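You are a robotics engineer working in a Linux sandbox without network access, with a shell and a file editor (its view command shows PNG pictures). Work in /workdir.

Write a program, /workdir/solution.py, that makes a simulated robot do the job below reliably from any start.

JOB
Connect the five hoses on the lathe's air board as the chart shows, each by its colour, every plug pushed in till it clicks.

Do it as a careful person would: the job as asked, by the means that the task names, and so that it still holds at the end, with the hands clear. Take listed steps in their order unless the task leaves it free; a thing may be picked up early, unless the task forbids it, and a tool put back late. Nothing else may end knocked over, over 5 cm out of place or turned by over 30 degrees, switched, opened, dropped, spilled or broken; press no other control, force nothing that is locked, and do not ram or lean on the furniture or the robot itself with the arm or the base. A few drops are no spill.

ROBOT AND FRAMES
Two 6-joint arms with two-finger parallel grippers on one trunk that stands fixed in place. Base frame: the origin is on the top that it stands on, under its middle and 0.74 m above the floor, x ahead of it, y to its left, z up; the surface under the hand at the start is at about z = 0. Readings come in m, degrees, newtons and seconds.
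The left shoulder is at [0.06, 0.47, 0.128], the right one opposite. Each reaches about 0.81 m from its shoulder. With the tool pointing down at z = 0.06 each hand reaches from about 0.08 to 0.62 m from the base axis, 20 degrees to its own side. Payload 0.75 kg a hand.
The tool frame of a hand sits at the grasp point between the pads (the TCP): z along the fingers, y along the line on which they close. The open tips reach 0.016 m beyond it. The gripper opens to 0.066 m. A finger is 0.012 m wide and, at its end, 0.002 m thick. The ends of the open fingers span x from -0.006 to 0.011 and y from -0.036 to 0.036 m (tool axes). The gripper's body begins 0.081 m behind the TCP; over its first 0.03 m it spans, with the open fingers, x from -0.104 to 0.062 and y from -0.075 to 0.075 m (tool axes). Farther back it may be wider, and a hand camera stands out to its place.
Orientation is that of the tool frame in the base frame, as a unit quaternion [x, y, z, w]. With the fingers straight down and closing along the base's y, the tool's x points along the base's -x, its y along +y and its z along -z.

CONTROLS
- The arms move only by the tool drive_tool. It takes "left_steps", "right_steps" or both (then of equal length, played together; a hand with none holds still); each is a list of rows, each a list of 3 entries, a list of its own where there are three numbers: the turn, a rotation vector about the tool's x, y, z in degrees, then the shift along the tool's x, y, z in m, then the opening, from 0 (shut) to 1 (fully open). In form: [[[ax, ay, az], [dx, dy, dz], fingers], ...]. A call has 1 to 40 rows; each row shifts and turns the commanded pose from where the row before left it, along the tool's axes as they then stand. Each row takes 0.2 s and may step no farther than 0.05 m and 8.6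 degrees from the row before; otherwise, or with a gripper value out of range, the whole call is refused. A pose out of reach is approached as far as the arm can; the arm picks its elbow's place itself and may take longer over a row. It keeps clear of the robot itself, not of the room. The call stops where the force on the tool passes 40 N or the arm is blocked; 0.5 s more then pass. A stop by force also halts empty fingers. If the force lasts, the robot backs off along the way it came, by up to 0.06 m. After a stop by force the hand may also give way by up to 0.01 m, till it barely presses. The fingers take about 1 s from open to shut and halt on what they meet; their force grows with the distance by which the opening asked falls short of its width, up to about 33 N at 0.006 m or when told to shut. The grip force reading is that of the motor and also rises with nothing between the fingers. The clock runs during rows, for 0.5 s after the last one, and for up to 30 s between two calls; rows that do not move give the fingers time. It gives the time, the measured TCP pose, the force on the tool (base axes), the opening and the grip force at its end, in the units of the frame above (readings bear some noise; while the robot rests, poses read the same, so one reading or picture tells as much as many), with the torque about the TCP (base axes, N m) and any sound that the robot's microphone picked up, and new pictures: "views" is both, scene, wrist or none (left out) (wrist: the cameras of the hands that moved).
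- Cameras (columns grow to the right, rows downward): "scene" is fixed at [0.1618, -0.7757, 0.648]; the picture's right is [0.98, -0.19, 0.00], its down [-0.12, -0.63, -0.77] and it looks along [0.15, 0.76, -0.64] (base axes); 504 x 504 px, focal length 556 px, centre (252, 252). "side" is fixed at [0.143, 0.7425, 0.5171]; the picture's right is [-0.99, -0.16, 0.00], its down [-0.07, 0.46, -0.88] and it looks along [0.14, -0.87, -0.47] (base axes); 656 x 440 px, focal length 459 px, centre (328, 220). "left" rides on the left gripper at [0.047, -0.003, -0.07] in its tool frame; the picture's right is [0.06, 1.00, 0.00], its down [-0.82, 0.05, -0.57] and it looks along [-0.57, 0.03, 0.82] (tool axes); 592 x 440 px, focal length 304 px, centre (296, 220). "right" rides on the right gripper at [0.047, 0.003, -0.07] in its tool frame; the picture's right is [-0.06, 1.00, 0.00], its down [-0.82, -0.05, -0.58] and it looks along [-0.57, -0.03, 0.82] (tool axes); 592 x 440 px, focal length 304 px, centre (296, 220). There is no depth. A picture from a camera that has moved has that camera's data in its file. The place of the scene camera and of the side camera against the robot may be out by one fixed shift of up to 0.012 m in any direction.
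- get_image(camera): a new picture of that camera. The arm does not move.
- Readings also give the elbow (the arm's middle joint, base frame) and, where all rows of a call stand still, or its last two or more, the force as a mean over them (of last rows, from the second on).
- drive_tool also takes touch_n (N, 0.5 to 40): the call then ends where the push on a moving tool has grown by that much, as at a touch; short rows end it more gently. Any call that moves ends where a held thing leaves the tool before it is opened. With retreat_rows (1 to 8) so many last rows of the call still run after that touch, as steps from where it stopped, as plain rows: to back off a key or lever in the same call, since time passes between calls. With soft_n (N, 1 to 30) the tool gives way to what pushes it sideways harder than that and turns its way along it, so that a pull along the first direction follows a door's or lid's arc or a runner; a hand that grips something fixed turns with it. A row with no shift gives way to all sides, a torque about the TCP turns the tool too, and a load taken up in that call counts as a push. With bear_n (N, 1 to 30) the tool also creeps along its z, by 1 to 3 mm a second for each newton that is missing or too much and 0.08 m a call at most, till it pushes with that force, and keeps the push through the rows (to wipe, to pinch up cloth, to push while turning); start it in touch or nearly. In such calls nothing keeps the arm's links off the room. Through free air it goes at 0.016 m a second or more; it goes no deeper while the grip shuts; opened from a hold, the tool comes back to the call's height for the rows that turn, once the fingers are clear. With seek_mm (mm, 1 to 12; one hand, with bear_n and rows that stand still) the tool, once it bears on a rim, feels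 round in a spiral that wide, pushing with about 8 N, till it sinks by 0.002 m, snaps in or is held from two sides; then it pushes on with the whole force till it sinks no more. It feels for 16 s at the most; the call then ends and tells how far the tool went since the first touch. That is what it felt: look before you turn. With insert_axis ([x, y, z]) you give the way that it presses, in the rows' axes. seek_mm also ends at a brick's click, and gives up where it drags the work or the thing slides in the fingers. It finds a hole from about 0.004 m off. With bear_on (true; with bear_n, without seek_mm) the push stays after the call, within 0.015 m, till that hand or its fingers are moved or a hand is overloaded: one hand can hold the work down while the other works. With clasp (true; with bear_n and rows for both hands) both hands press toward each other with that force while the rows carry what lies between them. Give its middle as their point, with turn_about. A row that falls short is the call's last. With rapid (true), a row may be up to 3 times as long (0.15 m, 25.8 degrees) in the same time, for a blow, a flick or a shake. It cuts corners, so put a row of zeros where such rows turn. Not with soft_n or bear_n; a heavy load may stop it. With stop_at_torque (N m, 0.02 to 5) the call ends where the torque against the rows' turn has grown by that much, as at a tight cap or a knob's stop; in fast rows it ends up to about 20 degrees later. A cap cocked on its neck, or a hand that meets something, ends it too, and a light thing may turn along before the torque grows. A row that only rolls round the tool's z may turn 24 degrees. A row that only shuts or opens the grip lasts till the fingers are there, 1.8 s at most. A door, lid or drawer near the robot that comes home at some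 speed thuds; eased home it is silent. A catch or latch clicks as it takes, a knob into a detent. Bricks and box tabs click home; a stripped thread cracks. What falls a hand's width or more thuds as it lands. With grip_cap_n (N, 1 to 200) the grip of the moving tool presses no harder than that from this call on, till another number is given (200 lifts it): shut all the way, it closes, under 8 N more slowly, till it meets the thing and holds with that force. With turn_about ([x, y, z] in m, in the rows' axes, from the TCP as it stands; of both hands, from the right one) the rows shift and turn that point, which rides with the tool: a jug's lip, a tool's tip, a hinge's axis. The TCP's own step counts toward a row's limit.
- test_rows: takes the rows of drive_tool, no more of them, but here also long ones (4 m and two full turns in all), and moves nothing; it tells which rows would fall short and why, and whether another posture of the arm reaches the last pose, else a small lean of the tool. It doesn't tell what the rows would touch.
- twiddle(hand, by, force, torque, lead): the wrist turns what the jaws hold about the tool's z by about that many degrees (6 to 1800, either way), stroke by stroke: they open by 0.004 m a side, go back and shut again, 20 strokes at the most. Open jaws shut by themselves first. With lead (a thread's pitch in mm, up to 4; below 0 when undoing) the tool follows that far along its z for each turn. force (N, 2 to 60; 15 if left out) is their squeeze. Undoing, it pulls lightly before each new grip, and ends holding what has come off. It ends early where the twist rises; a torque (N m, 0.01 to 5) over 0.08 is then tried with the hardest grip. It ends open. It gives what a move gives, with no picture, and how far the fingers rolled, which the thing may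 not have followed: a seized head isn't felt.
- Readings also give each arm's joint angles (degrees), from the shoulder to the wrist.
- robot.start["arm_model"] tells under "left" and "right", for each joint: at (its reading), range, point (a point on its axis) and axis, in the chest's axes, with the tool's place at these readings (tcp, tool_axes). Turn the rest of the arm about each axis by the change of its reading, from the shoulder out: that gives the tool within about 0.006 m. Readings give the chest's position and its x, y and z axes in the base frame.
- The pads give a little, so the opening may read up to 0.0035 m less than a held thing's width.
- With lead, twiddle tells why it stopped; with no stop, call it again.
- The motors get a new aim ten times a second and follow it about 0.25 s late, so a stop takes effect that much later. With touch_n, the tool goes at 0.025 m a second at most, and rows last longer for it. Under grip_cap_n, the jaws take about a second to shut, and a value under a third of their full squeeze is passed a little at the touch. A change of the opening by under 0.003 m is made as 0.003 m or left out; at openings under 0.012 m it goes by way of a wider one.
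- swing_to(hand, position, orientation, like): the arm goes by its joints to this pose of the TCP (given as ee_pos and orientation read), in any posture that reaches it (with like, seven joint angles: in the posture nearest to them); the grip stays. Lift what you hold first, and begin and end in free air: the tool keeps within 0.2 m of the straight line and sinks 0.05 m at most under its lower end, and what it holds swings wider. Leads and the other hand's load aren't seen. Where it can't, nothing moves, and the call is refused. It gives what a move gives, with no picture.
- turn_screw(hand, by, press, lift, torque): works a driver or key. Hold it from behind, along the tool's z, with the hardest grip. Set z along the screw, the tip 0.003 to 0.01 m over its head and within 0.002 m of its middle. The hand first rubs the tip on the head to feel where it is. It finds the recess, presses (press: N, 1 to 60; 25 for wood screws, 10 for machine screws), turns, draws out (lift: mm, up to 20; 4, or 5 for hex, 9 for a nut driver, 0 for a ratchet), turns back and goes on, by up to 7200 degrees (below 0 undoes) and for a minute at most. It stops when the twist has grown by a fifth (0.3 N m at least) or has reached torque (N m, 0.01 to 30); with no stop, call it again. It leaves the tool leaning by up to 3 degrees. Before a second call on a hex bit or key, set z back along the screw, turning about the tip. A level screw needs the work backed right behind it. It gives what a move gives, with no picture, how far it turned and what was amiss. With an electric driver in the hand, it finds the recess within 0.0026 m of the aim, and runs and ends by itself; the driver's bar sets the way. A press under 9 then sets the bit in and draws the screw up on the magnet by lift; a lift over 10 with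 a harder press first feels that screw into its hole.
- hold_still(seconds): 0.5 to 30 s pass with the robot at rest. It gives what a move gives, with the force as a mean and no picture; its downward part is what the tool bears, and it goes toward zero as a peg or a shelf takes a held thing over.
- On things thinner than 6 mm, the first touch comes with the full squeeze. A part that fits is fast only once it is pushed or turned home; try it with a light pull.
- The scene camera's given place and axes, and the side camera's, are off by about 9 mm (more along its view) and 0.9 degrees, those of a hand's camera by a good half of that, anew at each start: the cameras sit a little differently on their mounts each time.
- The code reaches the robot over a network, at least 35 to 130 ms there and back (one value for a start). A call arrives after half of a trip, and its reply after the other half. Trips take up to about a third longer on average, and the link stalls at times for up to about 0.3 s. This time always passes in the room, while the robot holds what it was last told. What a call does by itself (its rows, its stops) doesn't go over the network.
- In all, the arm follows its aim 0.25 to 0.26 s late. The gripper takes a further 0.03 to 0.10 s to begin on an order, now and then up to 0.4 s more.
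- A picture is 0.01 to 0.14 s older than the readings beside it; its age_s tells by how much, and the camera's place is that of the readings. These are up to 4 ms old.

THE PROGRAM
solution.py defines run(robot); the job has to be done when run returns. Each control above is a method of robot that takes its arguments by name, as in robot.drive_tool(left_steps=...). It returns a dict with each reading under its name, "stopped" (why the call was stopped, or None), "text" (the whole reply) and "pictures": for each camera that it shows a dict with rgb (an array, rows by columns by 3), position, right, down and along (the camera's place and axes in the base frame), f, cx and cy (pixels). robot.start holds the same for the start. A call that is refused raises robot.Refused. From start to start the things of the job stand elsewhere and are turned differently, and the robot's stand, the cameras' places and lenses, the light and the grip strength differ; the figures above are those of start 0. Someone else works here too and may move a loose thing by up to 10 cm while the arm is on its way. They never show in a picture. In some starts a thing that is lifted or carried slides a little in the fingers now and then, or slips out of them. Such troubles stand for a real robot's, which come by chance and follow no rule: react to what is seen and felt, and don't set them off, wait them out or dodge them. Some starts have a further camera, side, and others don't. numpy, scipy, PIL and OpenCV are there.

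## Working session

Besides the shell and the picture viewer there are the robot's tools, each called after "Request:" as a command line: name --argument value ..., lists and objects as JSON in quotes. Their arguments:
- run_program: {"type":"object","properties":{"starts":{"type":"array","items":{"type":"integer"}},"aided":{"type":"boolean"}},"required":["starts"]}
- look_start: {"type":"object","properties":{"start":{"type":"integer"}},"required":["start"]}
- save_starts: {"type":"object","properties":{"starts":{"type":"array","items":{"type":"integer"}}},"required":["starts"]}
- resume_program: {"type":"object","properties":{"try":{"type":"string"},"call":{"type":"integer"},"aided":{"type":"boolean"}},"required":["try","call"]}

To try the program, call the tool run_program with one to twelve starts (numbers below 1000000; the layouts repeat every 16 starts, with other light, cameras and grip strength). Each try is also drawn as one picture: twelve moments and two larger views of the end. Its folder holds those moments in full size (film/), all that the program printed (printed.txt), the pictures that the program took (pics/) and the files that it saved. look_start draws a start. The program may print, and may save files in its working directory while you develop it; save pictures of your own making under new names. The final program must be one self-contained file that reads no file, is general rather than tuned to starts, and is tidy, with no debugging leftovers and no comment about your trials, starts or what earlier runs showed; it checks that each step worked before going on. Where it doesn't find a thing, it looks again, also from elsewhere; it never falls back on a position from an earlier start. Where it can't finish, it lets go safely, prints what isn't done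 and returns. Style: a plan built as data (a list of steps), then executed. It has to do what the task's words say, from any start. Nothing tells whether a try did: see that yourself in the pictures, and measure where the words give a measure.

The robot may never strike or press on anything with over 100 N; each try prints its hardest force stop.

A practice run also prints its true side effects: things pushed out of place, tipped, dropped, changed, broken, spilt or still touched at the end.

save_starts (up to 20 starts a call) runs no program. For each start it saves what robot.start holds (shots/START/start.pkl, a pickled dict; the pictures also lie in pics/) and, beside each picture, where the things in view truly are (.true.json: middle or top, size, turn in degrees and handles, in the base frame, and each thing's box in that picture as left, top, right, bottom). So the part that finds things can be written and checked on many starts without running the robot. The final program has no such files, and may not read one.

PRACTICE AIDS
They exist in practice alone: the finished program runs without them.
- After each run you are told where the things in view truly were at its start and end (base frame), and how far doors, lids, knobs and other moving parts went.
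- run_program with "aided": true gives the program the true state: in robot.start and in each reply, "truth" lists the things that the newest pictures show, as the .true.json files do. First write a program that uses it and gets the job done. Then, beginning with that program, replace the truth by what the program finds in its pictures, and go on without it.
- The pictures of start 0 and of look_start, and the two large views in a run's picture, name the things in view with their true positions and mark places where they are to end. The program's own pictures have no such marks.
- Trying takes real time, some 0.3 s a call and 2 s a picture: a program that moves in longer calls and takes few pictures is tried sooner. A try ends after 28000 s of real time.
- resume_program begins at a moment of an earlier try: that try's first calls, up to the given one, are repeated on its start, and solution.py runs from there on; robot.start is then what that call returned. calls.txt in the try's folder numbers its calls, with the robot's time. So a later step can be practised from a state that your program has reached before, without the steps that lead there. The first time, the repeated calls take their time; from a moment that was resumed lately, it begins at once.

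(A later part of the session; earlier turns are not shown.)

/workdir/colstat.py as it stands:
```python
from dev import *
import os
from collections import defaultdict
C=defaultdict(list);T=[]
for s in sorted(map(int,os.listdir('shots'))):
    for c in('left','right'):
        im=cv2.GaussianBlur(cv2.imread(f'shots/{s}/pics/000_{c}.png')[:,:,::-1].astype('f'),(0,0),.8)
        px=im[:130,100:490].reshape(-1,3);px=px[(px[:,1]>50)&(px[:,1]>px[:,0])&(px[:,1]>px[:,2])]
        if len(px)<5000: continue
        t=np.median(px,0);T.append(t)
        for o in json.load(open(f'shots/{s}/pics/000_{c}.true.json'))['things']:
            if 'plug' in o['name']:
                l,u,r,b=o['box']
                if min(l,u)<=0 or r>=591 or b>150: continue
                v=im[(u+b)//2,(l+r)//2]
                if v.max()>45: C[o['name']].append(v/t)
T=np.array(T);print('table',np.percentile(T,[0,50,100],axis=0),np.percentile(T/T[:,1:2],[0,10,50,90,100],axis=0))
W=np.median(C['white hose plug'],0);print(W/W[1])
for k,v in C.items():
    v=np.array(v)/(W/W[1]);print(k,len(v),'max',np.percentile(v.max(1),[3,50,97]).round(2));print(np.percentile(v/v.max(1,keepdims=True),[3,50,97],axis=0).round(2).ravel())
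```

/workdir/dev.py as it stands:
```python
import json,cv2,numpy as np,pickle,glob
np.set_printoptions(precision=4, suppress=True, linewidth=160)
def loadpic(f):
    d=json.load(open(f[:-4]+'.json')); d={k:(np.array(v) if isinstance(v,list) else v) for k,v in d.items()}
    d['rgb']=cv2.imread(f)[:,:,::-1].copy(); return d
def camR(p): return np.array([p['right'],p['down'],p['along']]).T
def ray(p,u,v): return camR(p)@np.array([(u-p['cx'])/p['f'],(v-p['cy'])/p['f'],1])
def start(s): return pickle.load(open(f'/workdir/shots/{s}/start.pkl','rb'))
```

```bash
cd /workdir; sed -i "s/if 'plug' in o\['name'\]:/if 'plug' in o['name'] and 'box' in o:/" colstat.py; python3 colstat.py
```

```text
table [[ 86.7333  95.7019  82.5335]
 [107.8987 119.6429 103.5969]
 [145.8945 166.0464 150.2536]] [[0.8249 1.     0.7909]
 [0.8677 1.     0.8213]
 [0.902  1.     0.8643]
 [0.9362 1.     0.9081]
 [0.9877 1.     0.9752]]
[1.1327 1.     1.1225]
yellow hose plug 41 max [1.46 1.72 1.99]
[1.   0.83 0.18 1.   0.86 0.32 1.   0.89 0.4 ]
white hose plug 55 max [1.29 1.7  1.84]
[0.96 0.99 0.95 1.   1.   0.99 1.   1.   1.  ]
green hose plug 56 max [1.13 1.27 1.41]
[0.41 1.   0.55 0.48 1.   0.6  0.54 1.   0.65]
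red hose plug 18 max [1.42 1.57 1.68]
[1.   0.41 0.4  1.   0.44 0.44 1.   0.49 0.48]
blue hose plug 13 max [1.27 1.5  1.67]
[0.27 0.52 1.   0.35 0.56 1.   0.4  0.59 1.  ]
```

```bash
mkdir -p /workdir/src; cd /workdir; cat > src/a_head.py <<'E'
"""Connect the five air hoses to the lathe's air board.

Every plug is found with a hand camera, taken by its sleeve, brought onto its
port's axis by looking at plug and port together, pushed home and checked.
Lengths are in metres and angles in radians; poses are 4 x 4 matrices.
"""
import itertools
from dataclasses import dataclass, field

import cv2
import numpy as np
from scipy import ndimage
from scipy.spatial.transform import Rotation

DEG = np.pi / 180
X, Y, Z = np.eye(3)

# The chart: which two ports each hose joins, left port first.
CHART = {
    "blue": ("OUT", "SUPPLY"),
    "yellow": ("TEST", "GAUGE"),
    "white": ("VALVE", "P"),
    "red": ("A", "CLOSE"),
    "green": ("B", "OPEN"),
}

# The board in its own frame: x into the face, y to the left, z up from the bench.
PORT_Y = {"OUT": 0.290, "TEST": 0.210, "SUPPLY": 0.135, "GAUGE": 0.085, "VALVE": 0.035,
          "P": -0.035, "A": -0.085, "B": -0.135, "CLOSE": -0.220, "OPEN": -0.290}
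PORT_Z = 0.046
HEXAGON_RADIUS = 0.0104
HOLE_RADIUS = 0.0044

# A plug along its axis, from the sleeve's middle towards the tip.
SLEEVE_HALF, SLEEVE_RADIUS = 0.013, 0.0075
TIP, STEM_RADIUS = 0.025, 0.0035
TAIL = -0.021
HOSE_LENGTH, HOSE_RADIUS = 0.30, 0.0035
SEAT_DEPTH = 0.007

MAX_GAP = 0.066
FINGERTIP = 0.016


class Setback(Exception):
    """A step did not work out; the plan is made anew."""


# ---------------------------------------------------------------- geometry

def unit(v):
    return v / np.linalg.norm(v, axis=-1, keepdims=True)


def wrap(angle):
    return (angle + np.pi) % (2 * np.pi) - np.pi


def turn(vector):
    return cv2.Rodrigues(np.asarray(vector, float))[0]


def turn_vector(rotation):
    return Rotation.from_matrix(rotation).as_rotvec()


def turn_onto(a, b):
    """The smallest rotation that takes unit vector a to unit vector b."""
    axis = np.cross(a, b)
    sine = np.linalg.norm(axis)
    return turn(axis / max(sine, 1e-12) * np.arctan2(sine, a @ b))


def make_pose(position, rotation):
    pose = np.eye(4)
    pose[:3, :3], pose[:3, 3] = rotation, position
    return pose


def shifted(pose, shift):
    return make_pose(pose[:3, 3] + shift, pose[:3, :3])


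def apply(pose, points):
    return np.asarray(points) @ pose[:3, :3].T + pose[:3, 3]


def heading(yaw):
    return np.array([np.cos(yaw), np.sin(yaw), 0.0])


def attitude(yaw, tilt, lean=0.0):
    """Tool orientation: fingers down, tilted towards `yaw`, leaning about that direction."""
    return turn(Z * yaw) @ turn(X * lean) @ turn(Y * (np.pi - tilt))


def attitude_angles(rotation):
    yaw, lean, pitch = Rotation.from_matrix(rotation @ turn(-Y * np.pi)).as_euler("ZXY")
    return np.array([yaw, -pitch, lean])

E
cat > src/b_arm.py <<'E'

# ---------------------------------------------------------------- arms

class Arm:
    """One arm: its kinematics, the pose last commanded and the play of its joints."""

    # Half the angle by which each joint's aim can move before the joint follows.
    PLAY = np.array([0.10, 0.78, 0.38, 0.17, 0.20, 0.14]) * DEG
    STIFFNESS = np.array([180.0, 200.0, 330.0, 75.0, 200.0, 20.0])  # N m / rad

    def __init__(self, name, start):
        self.name = name
        self.side = 1 if name == "left" else -1
        model = start["arm_model"][name]
        points = np.array(model["point"])
        self.shoulder = points[1] + start["chest position"]
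        upper = points[3] - points[1]
        self.lengths = np.linalg.norm([upper, points[5] - points[3], model["tcp"] - points[5]], axis=1)
        self.crook = np.arctan2(np.hypot(*upper[:2]), upper[2]) - model["at"][1] * DEG
        self.limits = np.delete(model["range"], 2, axis=0) * DEG
        self.read(start)
        self.aim = self.pose
        self.sag = np.zeros(6)
        self.opening = MAX_GAP

    def read(self, reply):
        rotation = Rotation.from_quat(reply[self.name + "_orientation"]).as_matrix()
        self.pose = make_pose(reply[self.name + "_ee_pos"], rotation)
        self.gap = reply[self.name + "_finger_gap"]
        self.force = np.array(reply.get(self.name + "_mean force", reply[self.name + "_force"]))

    def joints(self, pose):
        """Joint angles for a pose, elbow up and wrist bent down; a far pose stretches the arm."""
        upper, fore, hand = self.lengths
        wrist = pose[:3, 3] - hand * pose[:3, 2] - self.shoulder
        span = min(np.linalg.norm(wrist), upper + fore)
        bend = np.arccos(np.clip((span ** 2 - upper ** 2 - fore ** 2) / (2 * upper * fore), -1, 1))
        lift = np.arctan2(np.hypot(*wrist[:2]), wrist[2]) \
            - np.arctan2(fore * np.sin(bend), upper + fore * np.cos(bend))
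        azimuth = np.arctan2(wrist[1], wrist[0])
        w = (turn(Z * azimuth) @ turn(Y * (lift + bend))).T @ pose[:3, :3]
        return np.array([azimuth, lift - self.crook, bend + self.crook, np.arctan2(w[1, 2], w[0, 2]),
                         np.arccos(np.clip(w[2, 2], -1, 1)), np.arctan2(w[2, 1], -w[2, 0])])

    def forward(self, q):
        upper, fore, hand = self.lengths
        base = turn(Z * q[0])
        forearm = base @ turn(Y * (q[1] + q[2]))
        tool = forearm @ turn(Z * q[3]) @ turn(Y * q[4]) @ turn(Z * q[5])
        elbow = self.shoulder + upper * (base @ turn(Y * (q[1] + self.crook)))[:, 2]
        return make_pose(elbow + fore * forearm[:, 2] + hand * tool[:, 2], tool)

    def margin(self, pose):
        """The angle by which a pose keeps off joint limits, a stretched elbow and a straight wrist."""
        q = self.joints(pose)
        return min((q - self.limits[:, 0]).min(), (self.limits[:, 1] - q).min(),
                   q[2] - self.crook - 20 * DEG, q[4] - 12 * DEG)

    def angles(self, pose):
        """Yaw, tilt and lean of a pose, the yaw unwrapped as this arm's wrist takes it."""
        angles = attitude_angles(pose[:3, :3])
        q = self.joints(pose)
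        about = q[0] - q[5]
        angles[0] = about + wrap(angles[0] - about)
        return angles

    def line(self, start, end, stride):
        """Poses from start to end, one for each row of the drive."""
        a, b = self.angles(start), self.angles(end)
        shift = end[:3, 3] - start[:3, 3]
        count = int(np.ceil(max(np.linalg.norm(shift) / stride, np.linalg.norm(b - a) / (7 * DEG), 0.5)))
        return [make_pose(start[:3, 3] + shift * t, attitude(*(a + (b - a) * t)))
                for t in np.arange(1, count + 1) / count]

    def load(self, q, force):
        """How far the joints' aims must lead for the tool to push with `force`."""
        here = self.forward(q)[:3, 3]
        levers = np.array([self.forward(q + 1e-4 * e)[:3, 3] - here for e in np.eye(6)]) / 1e-4
        return levers @ force / self.STIFFNESS

    def aims(self, goals, stride, force=None):
        """Poses to command so that the tool, in spite of the play, passes through the goals."""
        path = [self.pose]
        for goal in goals:
            path += self.line(path[-1], goal, stride)
        q = np.array([self.joints(pose) for pose in path])
        lead = np.clip(wrap(self.joints(self.aim) - q[0]) - self.sag, -self.PLAY, self.PLAY)
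        push = np.zeros(6) if force is None else self.load(q[-1], force)
        aims = []
        for i in range(1, len(q)):
            step = wrap(q[i] - q[i - 1])
            lead = np.where(np.abs(step) > 0.02 * DEG, np.sign(step) * self.PLAY, lead)
            if i == 1 and stride < 0.02:
                aims.append(self.forward(q[0] + self.sag + lead))
            aims.append(self.forward(q[i] + self.sag + lead + push * i / (len(q) - 1)))
        return aims

    def rows(self, aims):
        rows = []
        for aim in aims:
            spin = turn_vector(self.aim[:3, :3].T @ aim[:3, :3])
            shift = aim[:3, 3] - self.aim[:3, 3]
            count = int(max(np.linalg.norm(spin) / (8.5 * DEG), np.linalg.norm(shift) / 0.049)) + 1
            for i in range(count):
                axes = self.aim[:3, :3] @ turn(spin * i / count)
                rows.append([(spin / count / DEG).tolist(), (axes.T @ shift / count).tolist(), self.fingers()])
            self.aim = aim
        return rows

    def fingers(self):
        return float(np.clip(self.opening / MAX_GAP, 0, 1))

    def learn_sag(self, last_step):
        """After a free move, update where the middle of each joint's play lies."""
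        lead = wrap(self.joints(self.aim) - self.joints(self.pose))
        self.sag = np.where(np.abs(last_step) > 0.12 * DEG, lead - np.sign(last_step) * self.PLAY,
                            np.clip(self.sag, lead - self.PLAY, lead + self.PLAY))


class Drive:
    """Moves the arms and keeps their readings and latest pictures."""

    def __init__(self, robot):
        self.robot = robot
        self.arms = [Arm(name, robot.start) for name in ("left", "right")]
        self.pictures = dict(robot.start["pictures"])

    def send(self, rows, look):
        """Play rows ({arm: rows}); returns why the robot stopped short, if it did."""
        count = max(map(len, rows.values()))
        for first in range(0, count, 40):
            last = min(first + 40, count)
            steps = {arm.name + "_steps": (own + [self.rest(arm)] * count)[first:last]
                     for arm, own in rows.items()}
            reply = self.robot.drive_tool(**steps, views="wrist" if look and last == count else "none")
            self.pictures.update(reply["pictures"])
            for arm in self.arms:
                arm.read(reply)
            trouble = reply["stopped"] or next((key for key in reply if "out of reach" in key), None)
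            if trouble:
                for arm in rows:
                    arm.aim, arm.sag = arm.pose, np.zeros(6)
                    if look and (reply["stopped"] or last < count):
                        self.pictures.update(self.robot.get_image(camera=arm.name)["pictures"])
                return trouble
        return None

    @staticmethod
    def rest(arm):
        return [[0, 0, 0], [0, 0, 0], arm.fingers()]

    def move(self, routes, stride=0.04, look=True, free=True, force=None):
        """Take arms through their goals ({arm: poses}); `free` says that nothing is touched."""
        rows, before = {}, {}
        for arm, goals in routes.items():
            path = [arm.pose] + arm.line(([arm.pose] + goals)[-2], goals[-1], stride)
            before[arm] = arm.joints(path[max(0, len(path) - 4)])
            rows[arm] = arm.rows(arm.aims(goals, stride, force)) + [self.rest(arm)] * look
        trouble = self.send(rows, look)
        if free and not trouble:
            for arm in routes:
                arm.learn_sag(wrap(arm.joints(arm.pose) - before[arm]))
        return trouble

    def grip(self, arm, opening, look=False):
        arm.opening = opening
        return self.send({arm: [self.rest(arm)]}, look)

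E
cat > build.py <<'E'
import glob,sys
def source(parts=None):
    return ''.join(open(f).read() for f in sorted(glob.glob('/workdir/src/?_*.py')) if parts is None or f.split('/')[-1][0] in parts)
def load(parts=None):
    import types
    m=types.ModuleType('hose');sys.modules['hose']=m
    for f in sorted(glob.glob('/workdir/src/?_*.py')):
        if parts is None or f.split('/')[-1][0] in parts: exec(compile(open(f).read(),f,'exec'),m.__dict__)
    return m
class Recorder:
    """wraps the robot, keeps every call and reply"""
    def __init__(s,robot,replay=()):
        s.robot=robot;s.log=[];s.replay=list(replay)
        s.start=s.replay.pop(0)[2] if s.replay else robot.start
        s.Refused=getattr(robot,'Refused',RuntimeError); s.log.append(('start',{},s.start))
    def __getattr__(s,name):
        def call(**k):
            if s.replay: n,_,r=s.replay.pop(0); assert n==name,(n,name)
            else: r=getattr(s.robot,name)(**k)
            s.log.append((name,k,r));return r
        return call
    def save(s):
        import pickle;pickle.dump(s.log,open('log.pkl','wb'))
E
cat > solution.py <<'E'
import sys; sys.path.insert(0,'/workdir')
import build; globals().update({k:v for k,v in build.load('ab').__dict__.items() if k[0]!='_'})
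np.set_printoptions(precision=2, suppress=True, linewidth=160)
def run(robot):
    R=build.Recorder(robot)
    try: main(R)
    finally: R.save()
def main(robot):
    d=Drive(robot);L,Rr=d.arms;out=open('o.txt','w')
    def err(a,g): return np.r_[(a.pose[:3,3]-g[:3,3])*1000,turn_vector(a.pose[:3,:3]@g[:3,:3].T)/DEG]
    def go(a,*g,**k):
        t=d.move({a:list(g)},**k);print(len(robot.log)-1,a.name,err(a,g[-1]),a.sag/DEG,t or '',file=out)
    P=lambda p,*a:make_pose(p,attitude(*np.array(a)*DEG))
    truth={}
    def note():
        for t in robot.log[-1][2].get('truth',[]): truth[(t['name'],tuple(np.round(t['centre'],2)))]=t
    note()
    d.move({L:[P([.17,.2,.22],0,-5)],Rr:[P([.17,-.27,.22],0,-5)]});note()
    d.move({L:[P([.25,.2,.25],0,-35)],Rr:[P([.25,-.27,.25],0,-35)]});note()
    dx=[t['centre'][0]-.644 for t in list(truth.values()) if t['name']=='hose chart']+[0];face=.43+dx[0]
    d.move({L:[P([face-.12,.15,.15],0,5)],Rr:[P([face-.12,-.2,.15],0,5)]})
    d.move({L:[P([.25,.42,.25],0,0)],Rr:[P([.25,-.42,.25],0,0)]},look=False)
    rng=np.random.default_rng(int(robot.start['left_ee_pos'][1]*1e4))
    for a,cols in((L,['blue','yellow']),(Rr,['red','green','white'])):
        c=cols[rng.integers(len(cols))]
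        pl=np.array([t['centre'] for t in truth.values() if t['name']==c+' hose plug'])
        if len(pl)<2: continue
        pl=pl[np.argsort(pl[:,1]*a.side)];p=pl[0];u=unit(pl[0]-pl[-1]);yaw=np.arctan2(u[1],u[0])/DEG
        if p[0]>face-.07 or a.margin(P(p+[0,0,.01],yaw,20))<0: continue
        p=p-.002*u;a.opening=.04
        go(a,P(p+[0,0,.16],yaw,0));go(a,P(p+[0,0,.09],yaw,10));go(a,P(p+[0,0,.04],yaw,20));go(a,P(p+[0,0,.028],yaw,20),stride=.01)
        go(a,P(p+[0,0,.006],yaw,20),stride=.01,free=False);d.grip(a,0,True);print('gap',a.gap,c,file=out)
        y=PORT_Y[CHART[c][rng.integers(2)]]-.06
        go(a,P(p+[0,0,.09],yaw,20),P([face-.08,y,.11],0,20),stride=.03)
        go(a,P([face-.07,y,.085],0,20),stride=.01)
        for x in(.06,.05,.045,.042):
            go(a,P([face-x,y+rng.normal()*.003,.059+rng.normal()*.002],0,20),stride=.01)
        g=P([face-.042,y,.059],0,20)
        for i in range(3): go(a,g,stride=.01,look=False)
        go(a,P([face-.1,y,.022],0,20));d.grip(a,.04)
        go(a,P([face-.1,y,.12],0,20),P([.25,.42*a.side,.25],0,0),look=False)
E
python3 - <<'E'
import build,numpy as np
from dev import start
m=build.load('ab');st=start(0)
for h in('left','right'):
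    a=m.Arm(h,st);q=a.joints(a.pose);print(q/m.DEG,a.lengths,a.crook/m.DEG,np.abs(a.forward(q)-a.pose).max(),a.angles(a.pose))
    print(a.angles(m.make_pose([.3,.1*a.side,.05],m.attitude(*np.radians([150,20,10]))))/m.DEG)
E
```

```text
[-60.9015  22.2027  51.405   -0.0227 107.0601 -60.9081] [0.3059 0.3    0.1997] 11.219371691128067 4.440892098500626e-16 [-0.    -0.006  0.01 ]
[-210.   20.   10.]
[49.2053 -0.178  82.3855  0.1231 98.3524 49.108 ] [0.3059 0.3    0.1997] 11.228078991217513 6.661338147750939e-16 [ 0.002 -0.008 -0.006]
[150.  20.  10.]
```

Request:
run_program --starts '[1,2,20,13]' --aided true

```text
start 1: the program ran to its end; ended at 68 s after 40 calls; force stops 0; side effects: ab yellow hose a is still touched; picture: runs/012_start1/film.png
truly, at the start (base frame, m): blue hose middle [0.194, 0.101, 0.004]; blue hose plug middle [0.213, 0.271, 0.007], turned -125.0 degrees; blue hose plug middle [0.167, -0.068, 0.007], turned -126.0 degrees; yellow hose middle [0.233, 0.165, 0.006]; yellow hose plug middle [0.285, 0.328, 0.007], turned -131.0 degrees; yellow hose plug middle [0.157, 0.013, 0.008], turned 61.0 degrees; white hose middle [0.35, -0.12, 0.012]; white hose plug middle [0.392, 0.041, 0.008], turned 175.0 degrees; white hose plug middle [0.254, -0.256, 0.008], turned -43.0 degrees; red hose middle [0.308, -0.189, 0.004]; red hose plug middle [0.31, -0.018, 0.007], turned -130.0 degrees; red hose plug middle [0.306, -0.36, 0.007], turned -120.0 degrees; green hose middle [0.343, -0.307, 0.005]; green hose plug middle [0.351, -0.137, 0.007], turned 177.0 degrees; green hose plug middle [0.329, -0.478, 0.007], turned -6.0 degrees; hose chart middle [0.644, -0.06, 0.193], turned -90.0 degrees
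truly, at the end (base frame, m): blue hose middle [0.194, 0.101, 0.004]; blue hose plug middle [0.213, 0.271, 0.008], turned -179.0 degrees; blue hose plug middle [0.167, -0.068, 0.008], turned -15.0 degrees; yellow hose middle [0.189, 0.2, 0.007]; yellow hose plug middle [0.113, 0.349, 0.007], turned -165.0 degrees; yellow hose plug middle [0.306, 0.077, 0.008], turned 54.0 degrees; white hose middle [0.323, -0.184, 0.014]; white hose plug middle [0.418, -0.046, 0.008], turned 155.0 degrees; white hose plug middle [0.194, -0.293, 0.008], turned -61.0 degrees; red hose middle [0.309, -0.189, 0.004]; red hose plug middle [0.31, -0.018, 0.008], turned -173.0 degrees; red hose plug middle [0.306, -0.36, 0.008], turned -10.0 degrees; green hose middle [0.226, -0.304, 0.005]; green hose plug middle [0.337, -0.182, 0.008], turned 119.0 degrees; green hose plug middle [0.171, -0.462, 0.007], turned -7.0 degrees; run capacitor middle [0.45, -0.735, 0.044], turned -90.0 degrees

start 2: the program ran to its end; ended at 67 s after 40 calls; force stops 0; side effects: ab yellow hose a is still touched; picture: runs/012_start2/film.png
truly, at the start (base frame, m): blue hose middle [0.063, 0.131, 0.004]; blue hose plug middle [0.045, 0.301, 0.007], turned -121.0 degrees; blue hose plug middle [0.081, -0.039, 0.007], turned -108.0 degrees; yellow hose middle [0.239, 0.151, 0.004]; yellow hose plug middle [0.228, 0.321, 0.007], turned -116.0 degrees; yellow hose plug middle [0.251, -0.02, 0.007], turned -120.0 degrees; white hose middle [0.272, -0.077, 0.004]; white hose plug middle [0.289, 0.093, 0.007], turned -134.0 degrees; white hose plug middle [0.254, -0.247, 0.007], turned -132.0 degrees; red hose middle [0.198, -0.186, 0.004]; red hose plug middle [0.201, -0.016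, 0.007], turned -132.0 degrees; red hose plug middle [0.203, -0.357, 0.007], turned -161.0 degrees; green hose middle [0.204, -0.279, 0.007]; green hose plug middle [0.245, -0.114, 0.008], turned 68.0 degrees; green hose plug middle [0.185, -0.449, 0.007], turned -116.0 degrees; hose chart middle [0.544, -0.06, 0.193], turned -90.0 degrees
truly, at the end (base frame, m): blue hose middle [0.063, 0.131, 0.004]; blue hose plug middle [0.045, 0.301, 0.007], turned -121.0 degrees; blue hose plug middle [0.081, -0.039, 0.007], turned -108.0 degrees; yellow hose middle [0.163, 0.229, 0.004]; yellow hose plug middle [0.154, 0.397, 0.007], turned -125.0 degrees; yellow hose plug middle [0.214, 0.067, 0.008], turned 23.0 degrees; white hose middle [0.267, -0.074, 0.004]; white hose plug middle [0.27, 0.097, 0.008], turned -178.0 degrees; white hose plug middle [0.253, -0.244, 0.007], turned -9.0 degrees; red hose middle [0.199, -0.185, 0.004]; red hose plug middle [0.198, -0.013, 0.008], turned -179.0 degrees; red hose plug middle [0.201, -0.356, 0.008], turned -9.0 degrees; green hose middle [0.185, -0.393, 0.007]; green hose plug middle [0.254, -0.274, 0.008], turned 66.0 degrees; green hose plug middle [0.225, -0.547, 0.008], turned 25.0 degrees; g clamp middle [0.55, 0.4, 0.013], turned -105.0 degrees

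start 20: the program ran to its end; ended at 69 s after 40 calls; force stops 0; side effects: none; picture: runs/012_start20/film.png
truly, at the start (base frame, m): blue hose middle [0.354, 0.082, 0.004]; blue hose plug middle [0.339, 0.253, 0.007], turned -129.0 degrees; blue hose plug middle [0.369, -0.088, 0.007], turned -120.0 degrees; yellow hose middle [0.19, 0.034, 0.004]; yellow hose plug middle [0.194, 0.205, 0.007], turned -126.0 degrees; yellow hose plug middle [0.188, -0.137, 0.007], turned -119.0 degrees; white hose middle [0.381, -0.081, 0.004]; white hose plug middle [0.367, 0.089, 0.007], turned -118.0 degrees; white hose plug middle [0.394, -0.252, 0.007], turned -116.0 degrees; red hose middle [0.24, -0.208, 0.004]; red hose plug middle [0.274, -0.041, 0.007], turned -151.0 degrees; red hose plug middle [0.224, -0.378, 0.007], turned -103.0 degrees; green hose middle [0.313, -0.222, 0.004]; green hose plug middle [0.302, -0.051, 0.007], turned -119.0 degrees; green hose plug middle [0.324, -0.393, 0.007], turned -117.0 degrees; hose chart middle [0.643, -0.056, 0.193], turned -90.0 degrees
truly, at the end (base frame, m): blue hose middle [0.352, 0.082, 0.004]; blue hose plug middle [0.339, 0.252, 0.008], turned -174.0 degrees; blue hose plug middle [0.369, -0.088, 0.008], turned 3.0 degrees; yellow hose middle [0.195, 0.235, 0.005]; yellow hose plug middle [0.062, 0.34, 0.008], turned -134.0 degrees; yellow hose plug middle [0.344, 0.153, 0.013], turned 37.0 degrees; white hose middle [0.381, -0.081, 0.004]; white hose plug middle [0.367, 0.089, 0.007], turned -118.0 degrees; white hose plug middle [0.394, -0.252, 0.007], turned -120.0 degrees; red hose middle [0.24, -0.208, 0.005]; red hose plug middle [0.273, -0.04, 0.008], turned 166.0 degrees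; red hose plug middle [0.216, -0.377, 0.008], turned -7.0 degrees; green hose middle [0.221, -0.455, 0.004]; green hose plug middle [0.348, -0.344, 0.007], turned 158.0 degrees; green hose plug middle [0.122, -0.594, 0.008], turned -31.0 degrees; run capacitor middle [0.45, -0.735, 0.044], turned -90.0 degrees

start 13: the program ran to its end; ended at 36 s after 22 calls; force stops 0; side effects: ab red hose b is still touched; picture: runs/012_start13/film.png
truly, at the start (base frame, m): blue hose middle [0.368, 0.216, 0.007]; blue hose plug middle [0.337, 0.384, 0.008], turned -172.0 degrees; blue hose plug middle [0.397, 0.048, 0.007], turned 12.0 degrees; yellow hose middle [0.231, 0.126, 0.004]; yellow hose plug middle [0.289, 0.287, 0.007], turned -141.0 degrees; yellow hose plug middle [0.173, -0.035, 0.007], turned -145.0 degrees; white hose middle [0.362, 0.019, 0.004]; white hose plug middle [0.385, 0.188, 0.007], turned -123.0 degrees; white hose plug middle [0.341, -0.151, 0.007], turned -125.0 degrees; red hose middle [0.23, -0.209, 0.004]; red hose plug middle [0.253, -0.039, 0.007], turned -137.0 degrees; red hose plug middle [0.207, -0.378, 0.007], turned -127.0 degrees; green hose middle [0.396, -0.225, 0.004]; green hose plug middle [0.39, -0.054, 0.007], turned -122.0 degrees; green hose plug middle [0.403, -0.396, 0.007], turned -119.0 degrees; hose chart middle [0.637, -0.053, 0.193], turned -90.0 degrees
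truly, at the end (base frame, m): blue hose middle [0.367, 0.216, 0.007]; blue hose plug middle [0.339, 0.385, 0.008], turned -173.0 degrees; blue hose plug middle [0.398, 0.048, 0.008], turned 13.0 degrees; yellow hose middle [0.231, 0.126, 0.004]; yellow hose plug middle [0.289, 0.287, 0.007], turned -141.0 degrees; yellow hose plug middle [0.173, -0.035, 0.007], turned -145.0 degrees; white hose middle [0.363, 0.018, 0.004]; white hose plug middle [0.386, 0.188, 0.008], turned -16.0 degrees; white hose plug middle [0.341, -0.151, 0.008], turned -156.0 degrees; red hose middle [0.212, -0.221, 0.004]; red hose plug middle [0.321, -0.092, 0.008], turned 141.0 degrees; red hose plug middle [0.138, -0.373, 0.007], turned -140.0 degrees; green hose middle [0.396, -0.225, 0.004]; green hose plug middle [0.39, -0.054, 0.007], turned -122.0 degrees; green hose plug middle [0.403, -0.396, 0.007], turned -119.0 degrees; black filter knob middle [0.1, 0.71, 0.159], turned -90.0 degrees
```

```bash
cd /workdir; ls; cat src/a_head.py; cat src/b_arm.py
```

```text
__pycache__
anj.py
ank.py
build.py
cal1.pkl
cal1.py
colstat.py
dev.py
exp2.py
exp_head.py
kin.py
mont.py
pics
runs
shots
solution.py
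src
start0
truthplot.py
v
viewlog.py
"""Connect the five air hoses to the lathe's air board.

Every plug is found with a hand camera, taken by its sleeve, brought onto its
port's axis by looking at plug and port together, pushed home and checked.
Lengths are in metres and angles in radians; poses are 4 x 4 matrices.
"""
import itertools
from dataclasses import dataclass, field

import cv2
import numpy as np
from scipy import ndimage
from scipy.spatial.transform import Rotation

DEG = np.pi / 180
X, Y, Z = np.eye(3)

# The chart: which two ports each hose joins, left port first.
CHART = {
    "blue": ("OUT", "SUPPLY"),
    "yellow": ("TEST", "GAUGE"),
    "white": ("VALVE", "P"),
    "red": ("A", "CLOSE"),
    "green": ("B", "OPEN"),
}

# The board in its own frame: x into the face, y to the left, z up from the bench.
PORT_Y = {"OUT": 0.290, "TEST": 0.210, "SUPPLY": 0.135, "GAUGE": 0.085, "VALVE": 0.035,
          "P": -0.035, "A": -0.085, "B": -0.135, "CLOSE": -0.220, "OPEN": -0.290}
PORT_Z = 0.046
HEXAGON_RADIUS = 0.0104
HOLE_RADIUS = 0.0044

# A plug along its axis, from the sleeve's middle towards the tip.
SLEEVE_HALF, SLEEVE_RADIUS = 0.013, 0.0075
TIP, STEM_RADIUS = 0.025, 0.0035
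TAIL = -0.021
HOSE_LENGTH, HOSE_RADIUS = 0.30, 0.0035
SEAT_DEPTH = 0.007

MAX_GAP = 0.066
FINGERTIP = 0.016


class Setback(Exception):
    """A step did not work out; the plan is made anew."""


# ---------------------------------------------------------------- geometry

def unit(v):
    return v / np.linalg.norm(v, axis=-1, keepdims=True)


def wrap(angle):
    return (angle + np.pi) % (2 * np.pi) - np.pi


def turn(vector):
    return cv2.Rodrigues(np.asarray(vector, float))[0]


def turn_vector(rotation):
    return Rotation.from_matrix(rotation).as_rotvec()


def turn_onto(a, b):
    """The smallest rotation that takes unit vector a to unit vector b."""
    axis = np.cross(a, b)
    sine = np.linalg.norm(axis)
    return turn(axis / max(sine, 1e-12) * np.arctan2(sine, a @ b))


def make_pose(position, rotation):
    pose = np.eye(4)
    pose[:3, :3], pose[:3, 3] = rotation, position
    return pose


def shifted(pose, shift):
    return make_pose(pose[:3, 3] + shift, pose[:3, :3])


def apply(pose, points):
    return np.asarray(points) @ pose[:3, :3].T + pose[:3, 3]


def heading(yaw):
    return np.array([np.cos(yaw), np.sin(yaw), 0.0])


def attitude(yaw, tilt, lean=0.0):
    """Tool orientation: fingers down, tilted towards `yaw`, leaning about that direction."""
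    return turn(Z * yaw) @ turn(X * lean) @ turn(Y * (np.pi - tilt))


def attitude_angles(rotation):
    yaw, lean, pitch = Rotation.from_matrix(rotation @ turn(-Y * np.pi)).as_euler("ZXY")
    return np.array([yaw, -pitch, lean])


# ---------------------------------------------------------------- arms

class Arm:
    """One arm: its kinematics, the pose last commanded and the play of its joints."""

    # Half the angle by which each joint's aim can move before the joint follows.
    PLAY = np.array([0.10, 0.78, 0.38, 0.17, 0.20, 0.14]) * DEG
    STIFFNESS = np.array([180.0, 200.0, 330.0, 75.0, 200.0, 20.0])  # N m / rad

    def __init__(self, name, start):
        self.name = name
        self.side = 1 if name == "left" else -1
        model = start["arm_model"][name]
        points = np.array(model["point"])
        self.shoulder = points[1] + start["chest position"]
        upper = points[3] - points[1]
        self.lengths = np.linalg.norm([upper, points[5] - points[3], model["tcp"] - points[5]], axis=1)
        self.crook = np.arctan2(np.hypot(*upper[:2]), upper[2]) - model["at"][1] * DEG
        self.limits = np.delete(model["range"], 2, axis=0) * DEG
        self.read(start)
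        self.aim = self.pose
        self.sag = np.zeros(6)
        self.opening = MAX_GAP

    def read(self, reply):
        rotation = Rotation.from_quat(reply[self.name + "_orientation"]).as_matrix()
        self.pose = make_pose(reply[self.name + "_ee_pos"], rotation)
        self.gap = reply[self.name + "_finger_gap"]
        self.force = np.array(reply.get(self.name + "_mean force", reply[self.name + "_force"]))

    def joints(self, pose):
        """Joint angles for a pose, elbow up and wrist bent down; a far pose stretches the arm."""
        upper, fore, hand = self.lengths
        wrist = pose[:3, 3] - hand * pose[:3, 2] - self.shoulder
        span = min(np.linalg.norm(wrist), upper + fore)
        bend = np.arccos(np.clip((span ** 2 - upper ** 2 - fore ** 2) / (2 * upper * fore), -1, 1))
        lift = np.arctan2(np.hypot(*wrist[:2]), wrist[2]) \
            - np.arctan2(fore * np.sin(bend), upper + fore * np.cos(bend))
        azimuth = np.arctan2(wrist[1], wrist[0])
        w = (turn(Z * azimuth) @ turn(Y * (lift + bend))).T @ pose[:3, :3]
        return np.array([azimuth, lift - self.crook, bend + self.crook, np.arctan2(w[1, 2], w[0, 2]),
                         np.arccos(np.clip(w[2, 2], -1, 1)), np.arctan2(w[2, 1], -w[2, 0])])

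    def forward(self, q):
        upper, fore, hand = self.lengths
        base = turn(Z * q[0])
        forearm = base @ turn(Y * (q[1] + q[2]))
        tool = forearm @ turn(Z * q[3]) @ turn(Y * q[4]) @ turn(Z * q[5])
        elbow = self.shoulder + upper * (base @ turn(Y * (q[1] + self.crook)))[:, 2]
        return make_pose(elbow + fore * forearm[:, 2] + hand * tool[:, 2], tool)

    def margin(self, pose):
        """The angle by which a pose keeps off joint limits, a stretched elbow and a straight wrist."""
        q = self.joints(pose)
        return min((q - self.limits[:, 0]).min(), (self.limits[:, 1] - q).min(),
                   q[2] - self.crook - 20 * DEG, q[4] - 12 * DEG)

    def angles(self, pose):
        """Yaw, tilt and lean of a pose, the yaw unwrapped as this arm's wrist takes it."""
        angles = attitude_angles(pose[:3, :3])
        q = self.joints(pose)
        about = q[0] - q[5]
        angles[0] = about + wrap(angles[0] - about)
        return angles

    def line(self, start, end, stride):
        """Poses from start to end, one for each row of the drive."""
        a, b = self.angles(start), self.angles(end)
        shift = end[:3, 3] - start[:3, 3]
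        count = int(np.ceil(max(np.linalg.norm(shift) / stride, np.linalg.norm(b - a) / (7 * DEG), 0.5)))
        return [make_pose(start[:3, 3] + shift * t, attitude(*(a + (b - a) * t)))
                for t in np.arange(1, count + 1) / count]

    def load(self, q, force):
        """How far the joints' aims must lead for the tool to push with `force`."""
        here = self.forward(q)[:3, 3]
        levers = np.array([self.forward(q + 1e-4 * e)[:3, 3] - here for e in np.eye(6)]) / 1e-4
        return levers @ force / self.STIFFNESS

    def aims(self, goals, stride, force=None):
        """Poses to command so that the tool, in spite of the play, passes through the goals."""
        path = [self.pose]
        for goal in goals:
            path += self.line(path[-1], goal, stride)
        q = np.array([self.joints(pose) for pose in path])
        lead = np.clip(wrap(self.joints(self.aim) - q[0]) - self.sag, -self.PLAY, self.PLAY)
        push = np.zeros(6) if force is None else self.load(q[-1], force)
        aims = []
        for i in range(1, len(q)):
            step = wrap(q[i] - q[i - 1])
            lead = np.where(np.abs(step) > 0.02 * DEG, np.sign(step) * self.PLAY, lead)
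            if i == 1 and stride < 0.02:
                aims.append(self.forward(q[0] + self.sag + lead))
            aims.append(self.forward(q[i] + self.sag + lead + push * i / (len(q) - 1)))
        return aims

    def rows(self, aims):
        rows = []
        for aim in aims:
            spin = turn_vector(self.aim[:3, :3].T @ aim[:3, :3])
            shift = aim[:3, 3] - self.aim[:3, 3]
            count = int(max(np.linalg.norm(spin) / (8.5 * DEG), np.linalg.norm(shift) / 0.049)) + 1
            for i in range(count):
                axes = self.aim[:3, :3] @ turn(spin * i / count)
                rows.append([(spin / count / DEG).tolist(), (axes.T @ shift / count).tolist(), self.fingers()])
            self.aim = aim
        return rows

    def fingers(self):
        return float(np.clip(self.opening / MAX_GAP, 0, 1))

    def learn_sag(self, last_step):
        """After a free move, update where the middle of each joint's play lies."""
        lead = wrap(self.joints(self.aim) - self.joints(self.pose))
        self.sag = np.where(np.abs(last_step) > 0.12 * DEG, lead - np.sign(last_step) * self.PLAY,
                            np.clip(self.sag, lead - self.PLAY, lead + self.PLAY))


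class Drive:
    """Moves the arms and keeps their readings and latest pictures."""

    def __init__(self, robot):
        self.robot = robot
        self.arms = [Arm(name, robot.start) for name in ("left", "right")]
        self.pictures = dict(robot.start["pictures"])

    def send(self, rows, look):
        """Play rows ({arm: rows}); returns why the robot stopped short, if it did."""
        count = max(map(len, rows.values()))
        for first in range(0, count, 40):
            last = min(first + 40, count)
            steps = {arm.name + "_steps": (own + [self.rest(arm)] * count)[first:last]
                     for arm, own in rows.items()}
            reply = self.robot.drive_tool(**steps, views="wrist" if look and last == count else "none")
            self.pictures.update(reply["pictures"])
            for arm in self.arms:
                arm.read(reply)
            trouble = reply["stopped"] or next((key for key in reply if "out of reach" in key), None)
            if trouble:
                for arm in rows:
                    arm.aim, arm.sag = arm.pose, np.zeros(6)
                    if look and (reply["stopped"] or last < count):
                        self.pictures.update(self.robot.get_image(camera=arm.name)["pictures"])
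                return trouble
        return None

    @staticmethod
    def rest(arm):
        return [[0, 0, 0], [0, 0, 0], arm.fingers()]

    def move(self, routes, stride=0.04, look=True, free=True, force=None):
        """Take arms through their goals ({arm: poses}); `free` says that nothing is touched."""
        rows, before = {}, {}
        for arm, goals in routes.items():
            path = [arm.pose] + arm.line(([arm.pose] + goals)[-2], goals[-1], stride)
            before[arm] = arm.joints(path[max(0, len(path) - 4)])
            rows[arm] = arm.rows(arm.aims(goals, stride, force)) + [self.rest(arm)] * look
        trouble = self.send(rows, look)
        if free and not trouble:
            for arm in routes:
                arm.learn_sag(wrap(arm.joints(arm.pose) - before[arm]))
        return trouble

    def grip(self, arm, opening, look=False):
        arm.opening = opening
        return self.send({arm: [self.rest(arm)]}, look)
```

```bash
cd /workdir; cat build.py; cat solution.py; cat dev.py; cat mont.py; cat viewlog.py
```

```text
import glob,sys
def source(parts=None):
    return ''.join(open(f).read() for f in sorted(glob.glob('/workdir/src/?_*.py')) if parts is None or f.split('/')[-1][0] in parts)
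def load(parts=None):
    import types
    m=types.ModuleType('hose');sys.modules['hose']=m
    for f in sorted(glob.glob('/workdir/src/?_*.py')):
        if parts is None or f.split('/')[-1][0] in parts: exec(compile(open(f).read(),f,'exec'),m.__dict__)
    return m
class Recorder:
    """wraps the robot, keeps every call and reply"""
    def __init__(s,robot,replay=()):
        s.robot=robot;s.log=[];s.replay=list(replay)
        s.start=s.replay.pop(0)[2] if s.replay else robot.start
        s.Refused=getattr(robot,'Refused',RuntimeError); s.log.append(('start',{},s.start))
    def __getattr__(s,name):
        def call(**k):
            if s.replay: n,_,r=s.replay.pop(0); assert n==name,(n,name)
            else: r=getattr(s.robot,name)(**k)
            s.log.append((name,k,r));return r
        return call
    def save(s):
        import pickle;pickle.dump(s.log,open('log.pkl','wb'))
import sys; sys.path.insert(0,'/workdir')
import build; globals().update({k:v for k,v in build.load('ab').__dict__.items() if k[0]!='_'})
np.set_printoptions(precision=2, suppress=True, linewidth=160)
def run(robot):
    R=build.Recorder(robot)
    try: main(R)
    finally: R.save()
def main(robot):
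    d=Drive(robot);L,Rr=d.arms;out=open('o.txt','w')
    def err(a,g): return np.r_[(a.pose[:3,3]-g[:3,3])*1000,turn_vector(a.pose[:3,:3]@g[:3,:3].T)/DEG]
    def go(a,*g,**k):
        t=d.move({a:list(g)},**k);print(len(robot.log)-1,a.name,err(a,g[-1]),a.sag/DEG,t or '',file=out)
    P=lambda p,*a:make_pose(p,attitude(*np.array(a)*DEG))
    truth={}
    def note():
        for t in robot.log[-1][2].get('truth',[]): truth[(t['name'],tuple(np.round(t['centre'],2)))]=t
    note()
    d.move({L:[P([.17,.2,.22],0,-5)],Rr:[P([.17,-.27,.22],0,-5)]});note()
    d.move({L:[P([.25,.2,.25],0,-35)],Rr:[P([.25,-.27,.25],0,-35)]});note()
    dx=[t['centre'][0]-.644 for t in list(truth.values()) if t['name']=='hose chart']+[0];face=.43+dx[0]
    d.move({L:[P([face-.12,.15,.15],0,5)],Rr:[P([face-.12,-.2,.15],0,5)]})
    d.move({L:[P([.25,.42,.25],0,0)],Rr:[P([.25,-.42,.25],0,0)]},look=False)
    rng=np.random.default_rng(int(robot.start['left_ee_pos'][1]*1e4))
    for a,cols in((L,['blue','yellow']),(Rr,['red','green','white'])):
        c=cols[rng.integers(len(cols))]
        pl=np.array([t['centre'] for t in truth.values() if t['name']==c+' hose plug'])
        if len(pl)<2: continue
        pl=pl[np.argsort(pl[:,1]*a.side)];p=pl[0];u=unit(pl[0]-pl[-1]);yaw=np.arctan2(u[1],u[0])/DEG
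        if p[0]>face-.07 or a.margin(P(p+[0,0,.01],yaw,20))<0: continue
        p=p-.002*u;a.opening=.04
        go(a,P(p+[0,0,.16],yaw,0));go(a,P(p+[0,0,.09],yaw,10));go(a,P(p+[0,0,.04],yaw,20));go(a,P(p+[0,0,.028],yaw,20),stride=.01)
        go(a,P(p+[0,0,.006],yaw,20),stride=.01,free=False);d.grip(a,0,True);print('gap',a.gap,c,file=out)
        y=PORT_Y[CHART[c][rng.integers(2)]]-.06
        go(a,P(p+[0,0,.09],yaw,20),P([face-.08,y,.11],0,20),stride=.03)
        go(a,P([face-.07,y,.085],0,20),stride=.01)
        for x in(.06,.05,.045,.042):
            go(a,P([face-x,y+rng.normal()*.003,.059+rng.normal()*.002],0,20),stride=.01)
        g=P([face-.042,y,.059],0,20)
        for i in range(3): go(a,g,stride=.01,look=False)
        go(a,P([face-.1,y,.022],0,20));d.grip(a,.04)
        go(a,P([face-.1,y,.12],0,20),P([.25,.42*a.side,.25],0,0),look=False)
import json,cv2,numpy as np,pickle,glob
np.set_printoptions(precision=4, suppress=True, linewidth=160)
def loadpic(f):
    d=json.load(open(f[:-4]+'.json')); d={k:(np.array(v) if isinstance(v,list) else v) for k,v in d.items()}
    d['rgb']=cv2.imread(f)[:,:,::-1].copy(); return d
def camR(p): return np.array([p['right'],p['down'],p['along']]).T
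def ray(p,u,v): return camR(p)@np.array([(u-p['cx'])/p['f'],(v-p['cy'])/p['f'],1])
def start(s): return pickle.load(open(f'/workdir/shots/{s}/start.pkl','rb'))
import sys,cv2,numpy as np
def mont(files,out,cols=3,scale=1.0,flip=True):
    ims=[]
    for f in files:
        im=cv2.imread(f) if isinstance(f,str) else f
        if isinstance(f,str) and flip and ('_left' in f or '_right' in f): im=np.ascontiguousarray(im[::-1,::-1])
        im=cv2.resize(im,None,fx=scale,fy=scale,interpolation=cv2.INTER_AREA if scale<1 else cv2.INTER_CUBIC)
        if isinstance(f,str): cv2.putText(im,f.split('/')[-1][:-4],(4,16),0,.5,(255,0,255),1)
        ims.append(im)
    w=max(i.shape[1] for i in ims);h=max(i.shape[0] for i in ims)
    cols=min(cols,len(ims))
    M=np.zeros((h*((len(ims)+cols-1)//cols),w*cols,3),np.uint8)
    for k,i in enumerate(ims): M[(k//cols)*h:(k//cols)*h+i.shape[0],(k%cols)*w:(k%cols)*w+i.shape[1]]=i
    cv2.imwrite(out,M)
if __name__=='__main__':
    mont(sys.argv[4:],sys.argv[1],int(sys.argv[2]),float(sys.argv[3]))
import pickle,cv2,numpy as np
from mont import mont
def up(p): return np.ascontiguousarray(p['rgb'][::-1,::-1,::-1])
```

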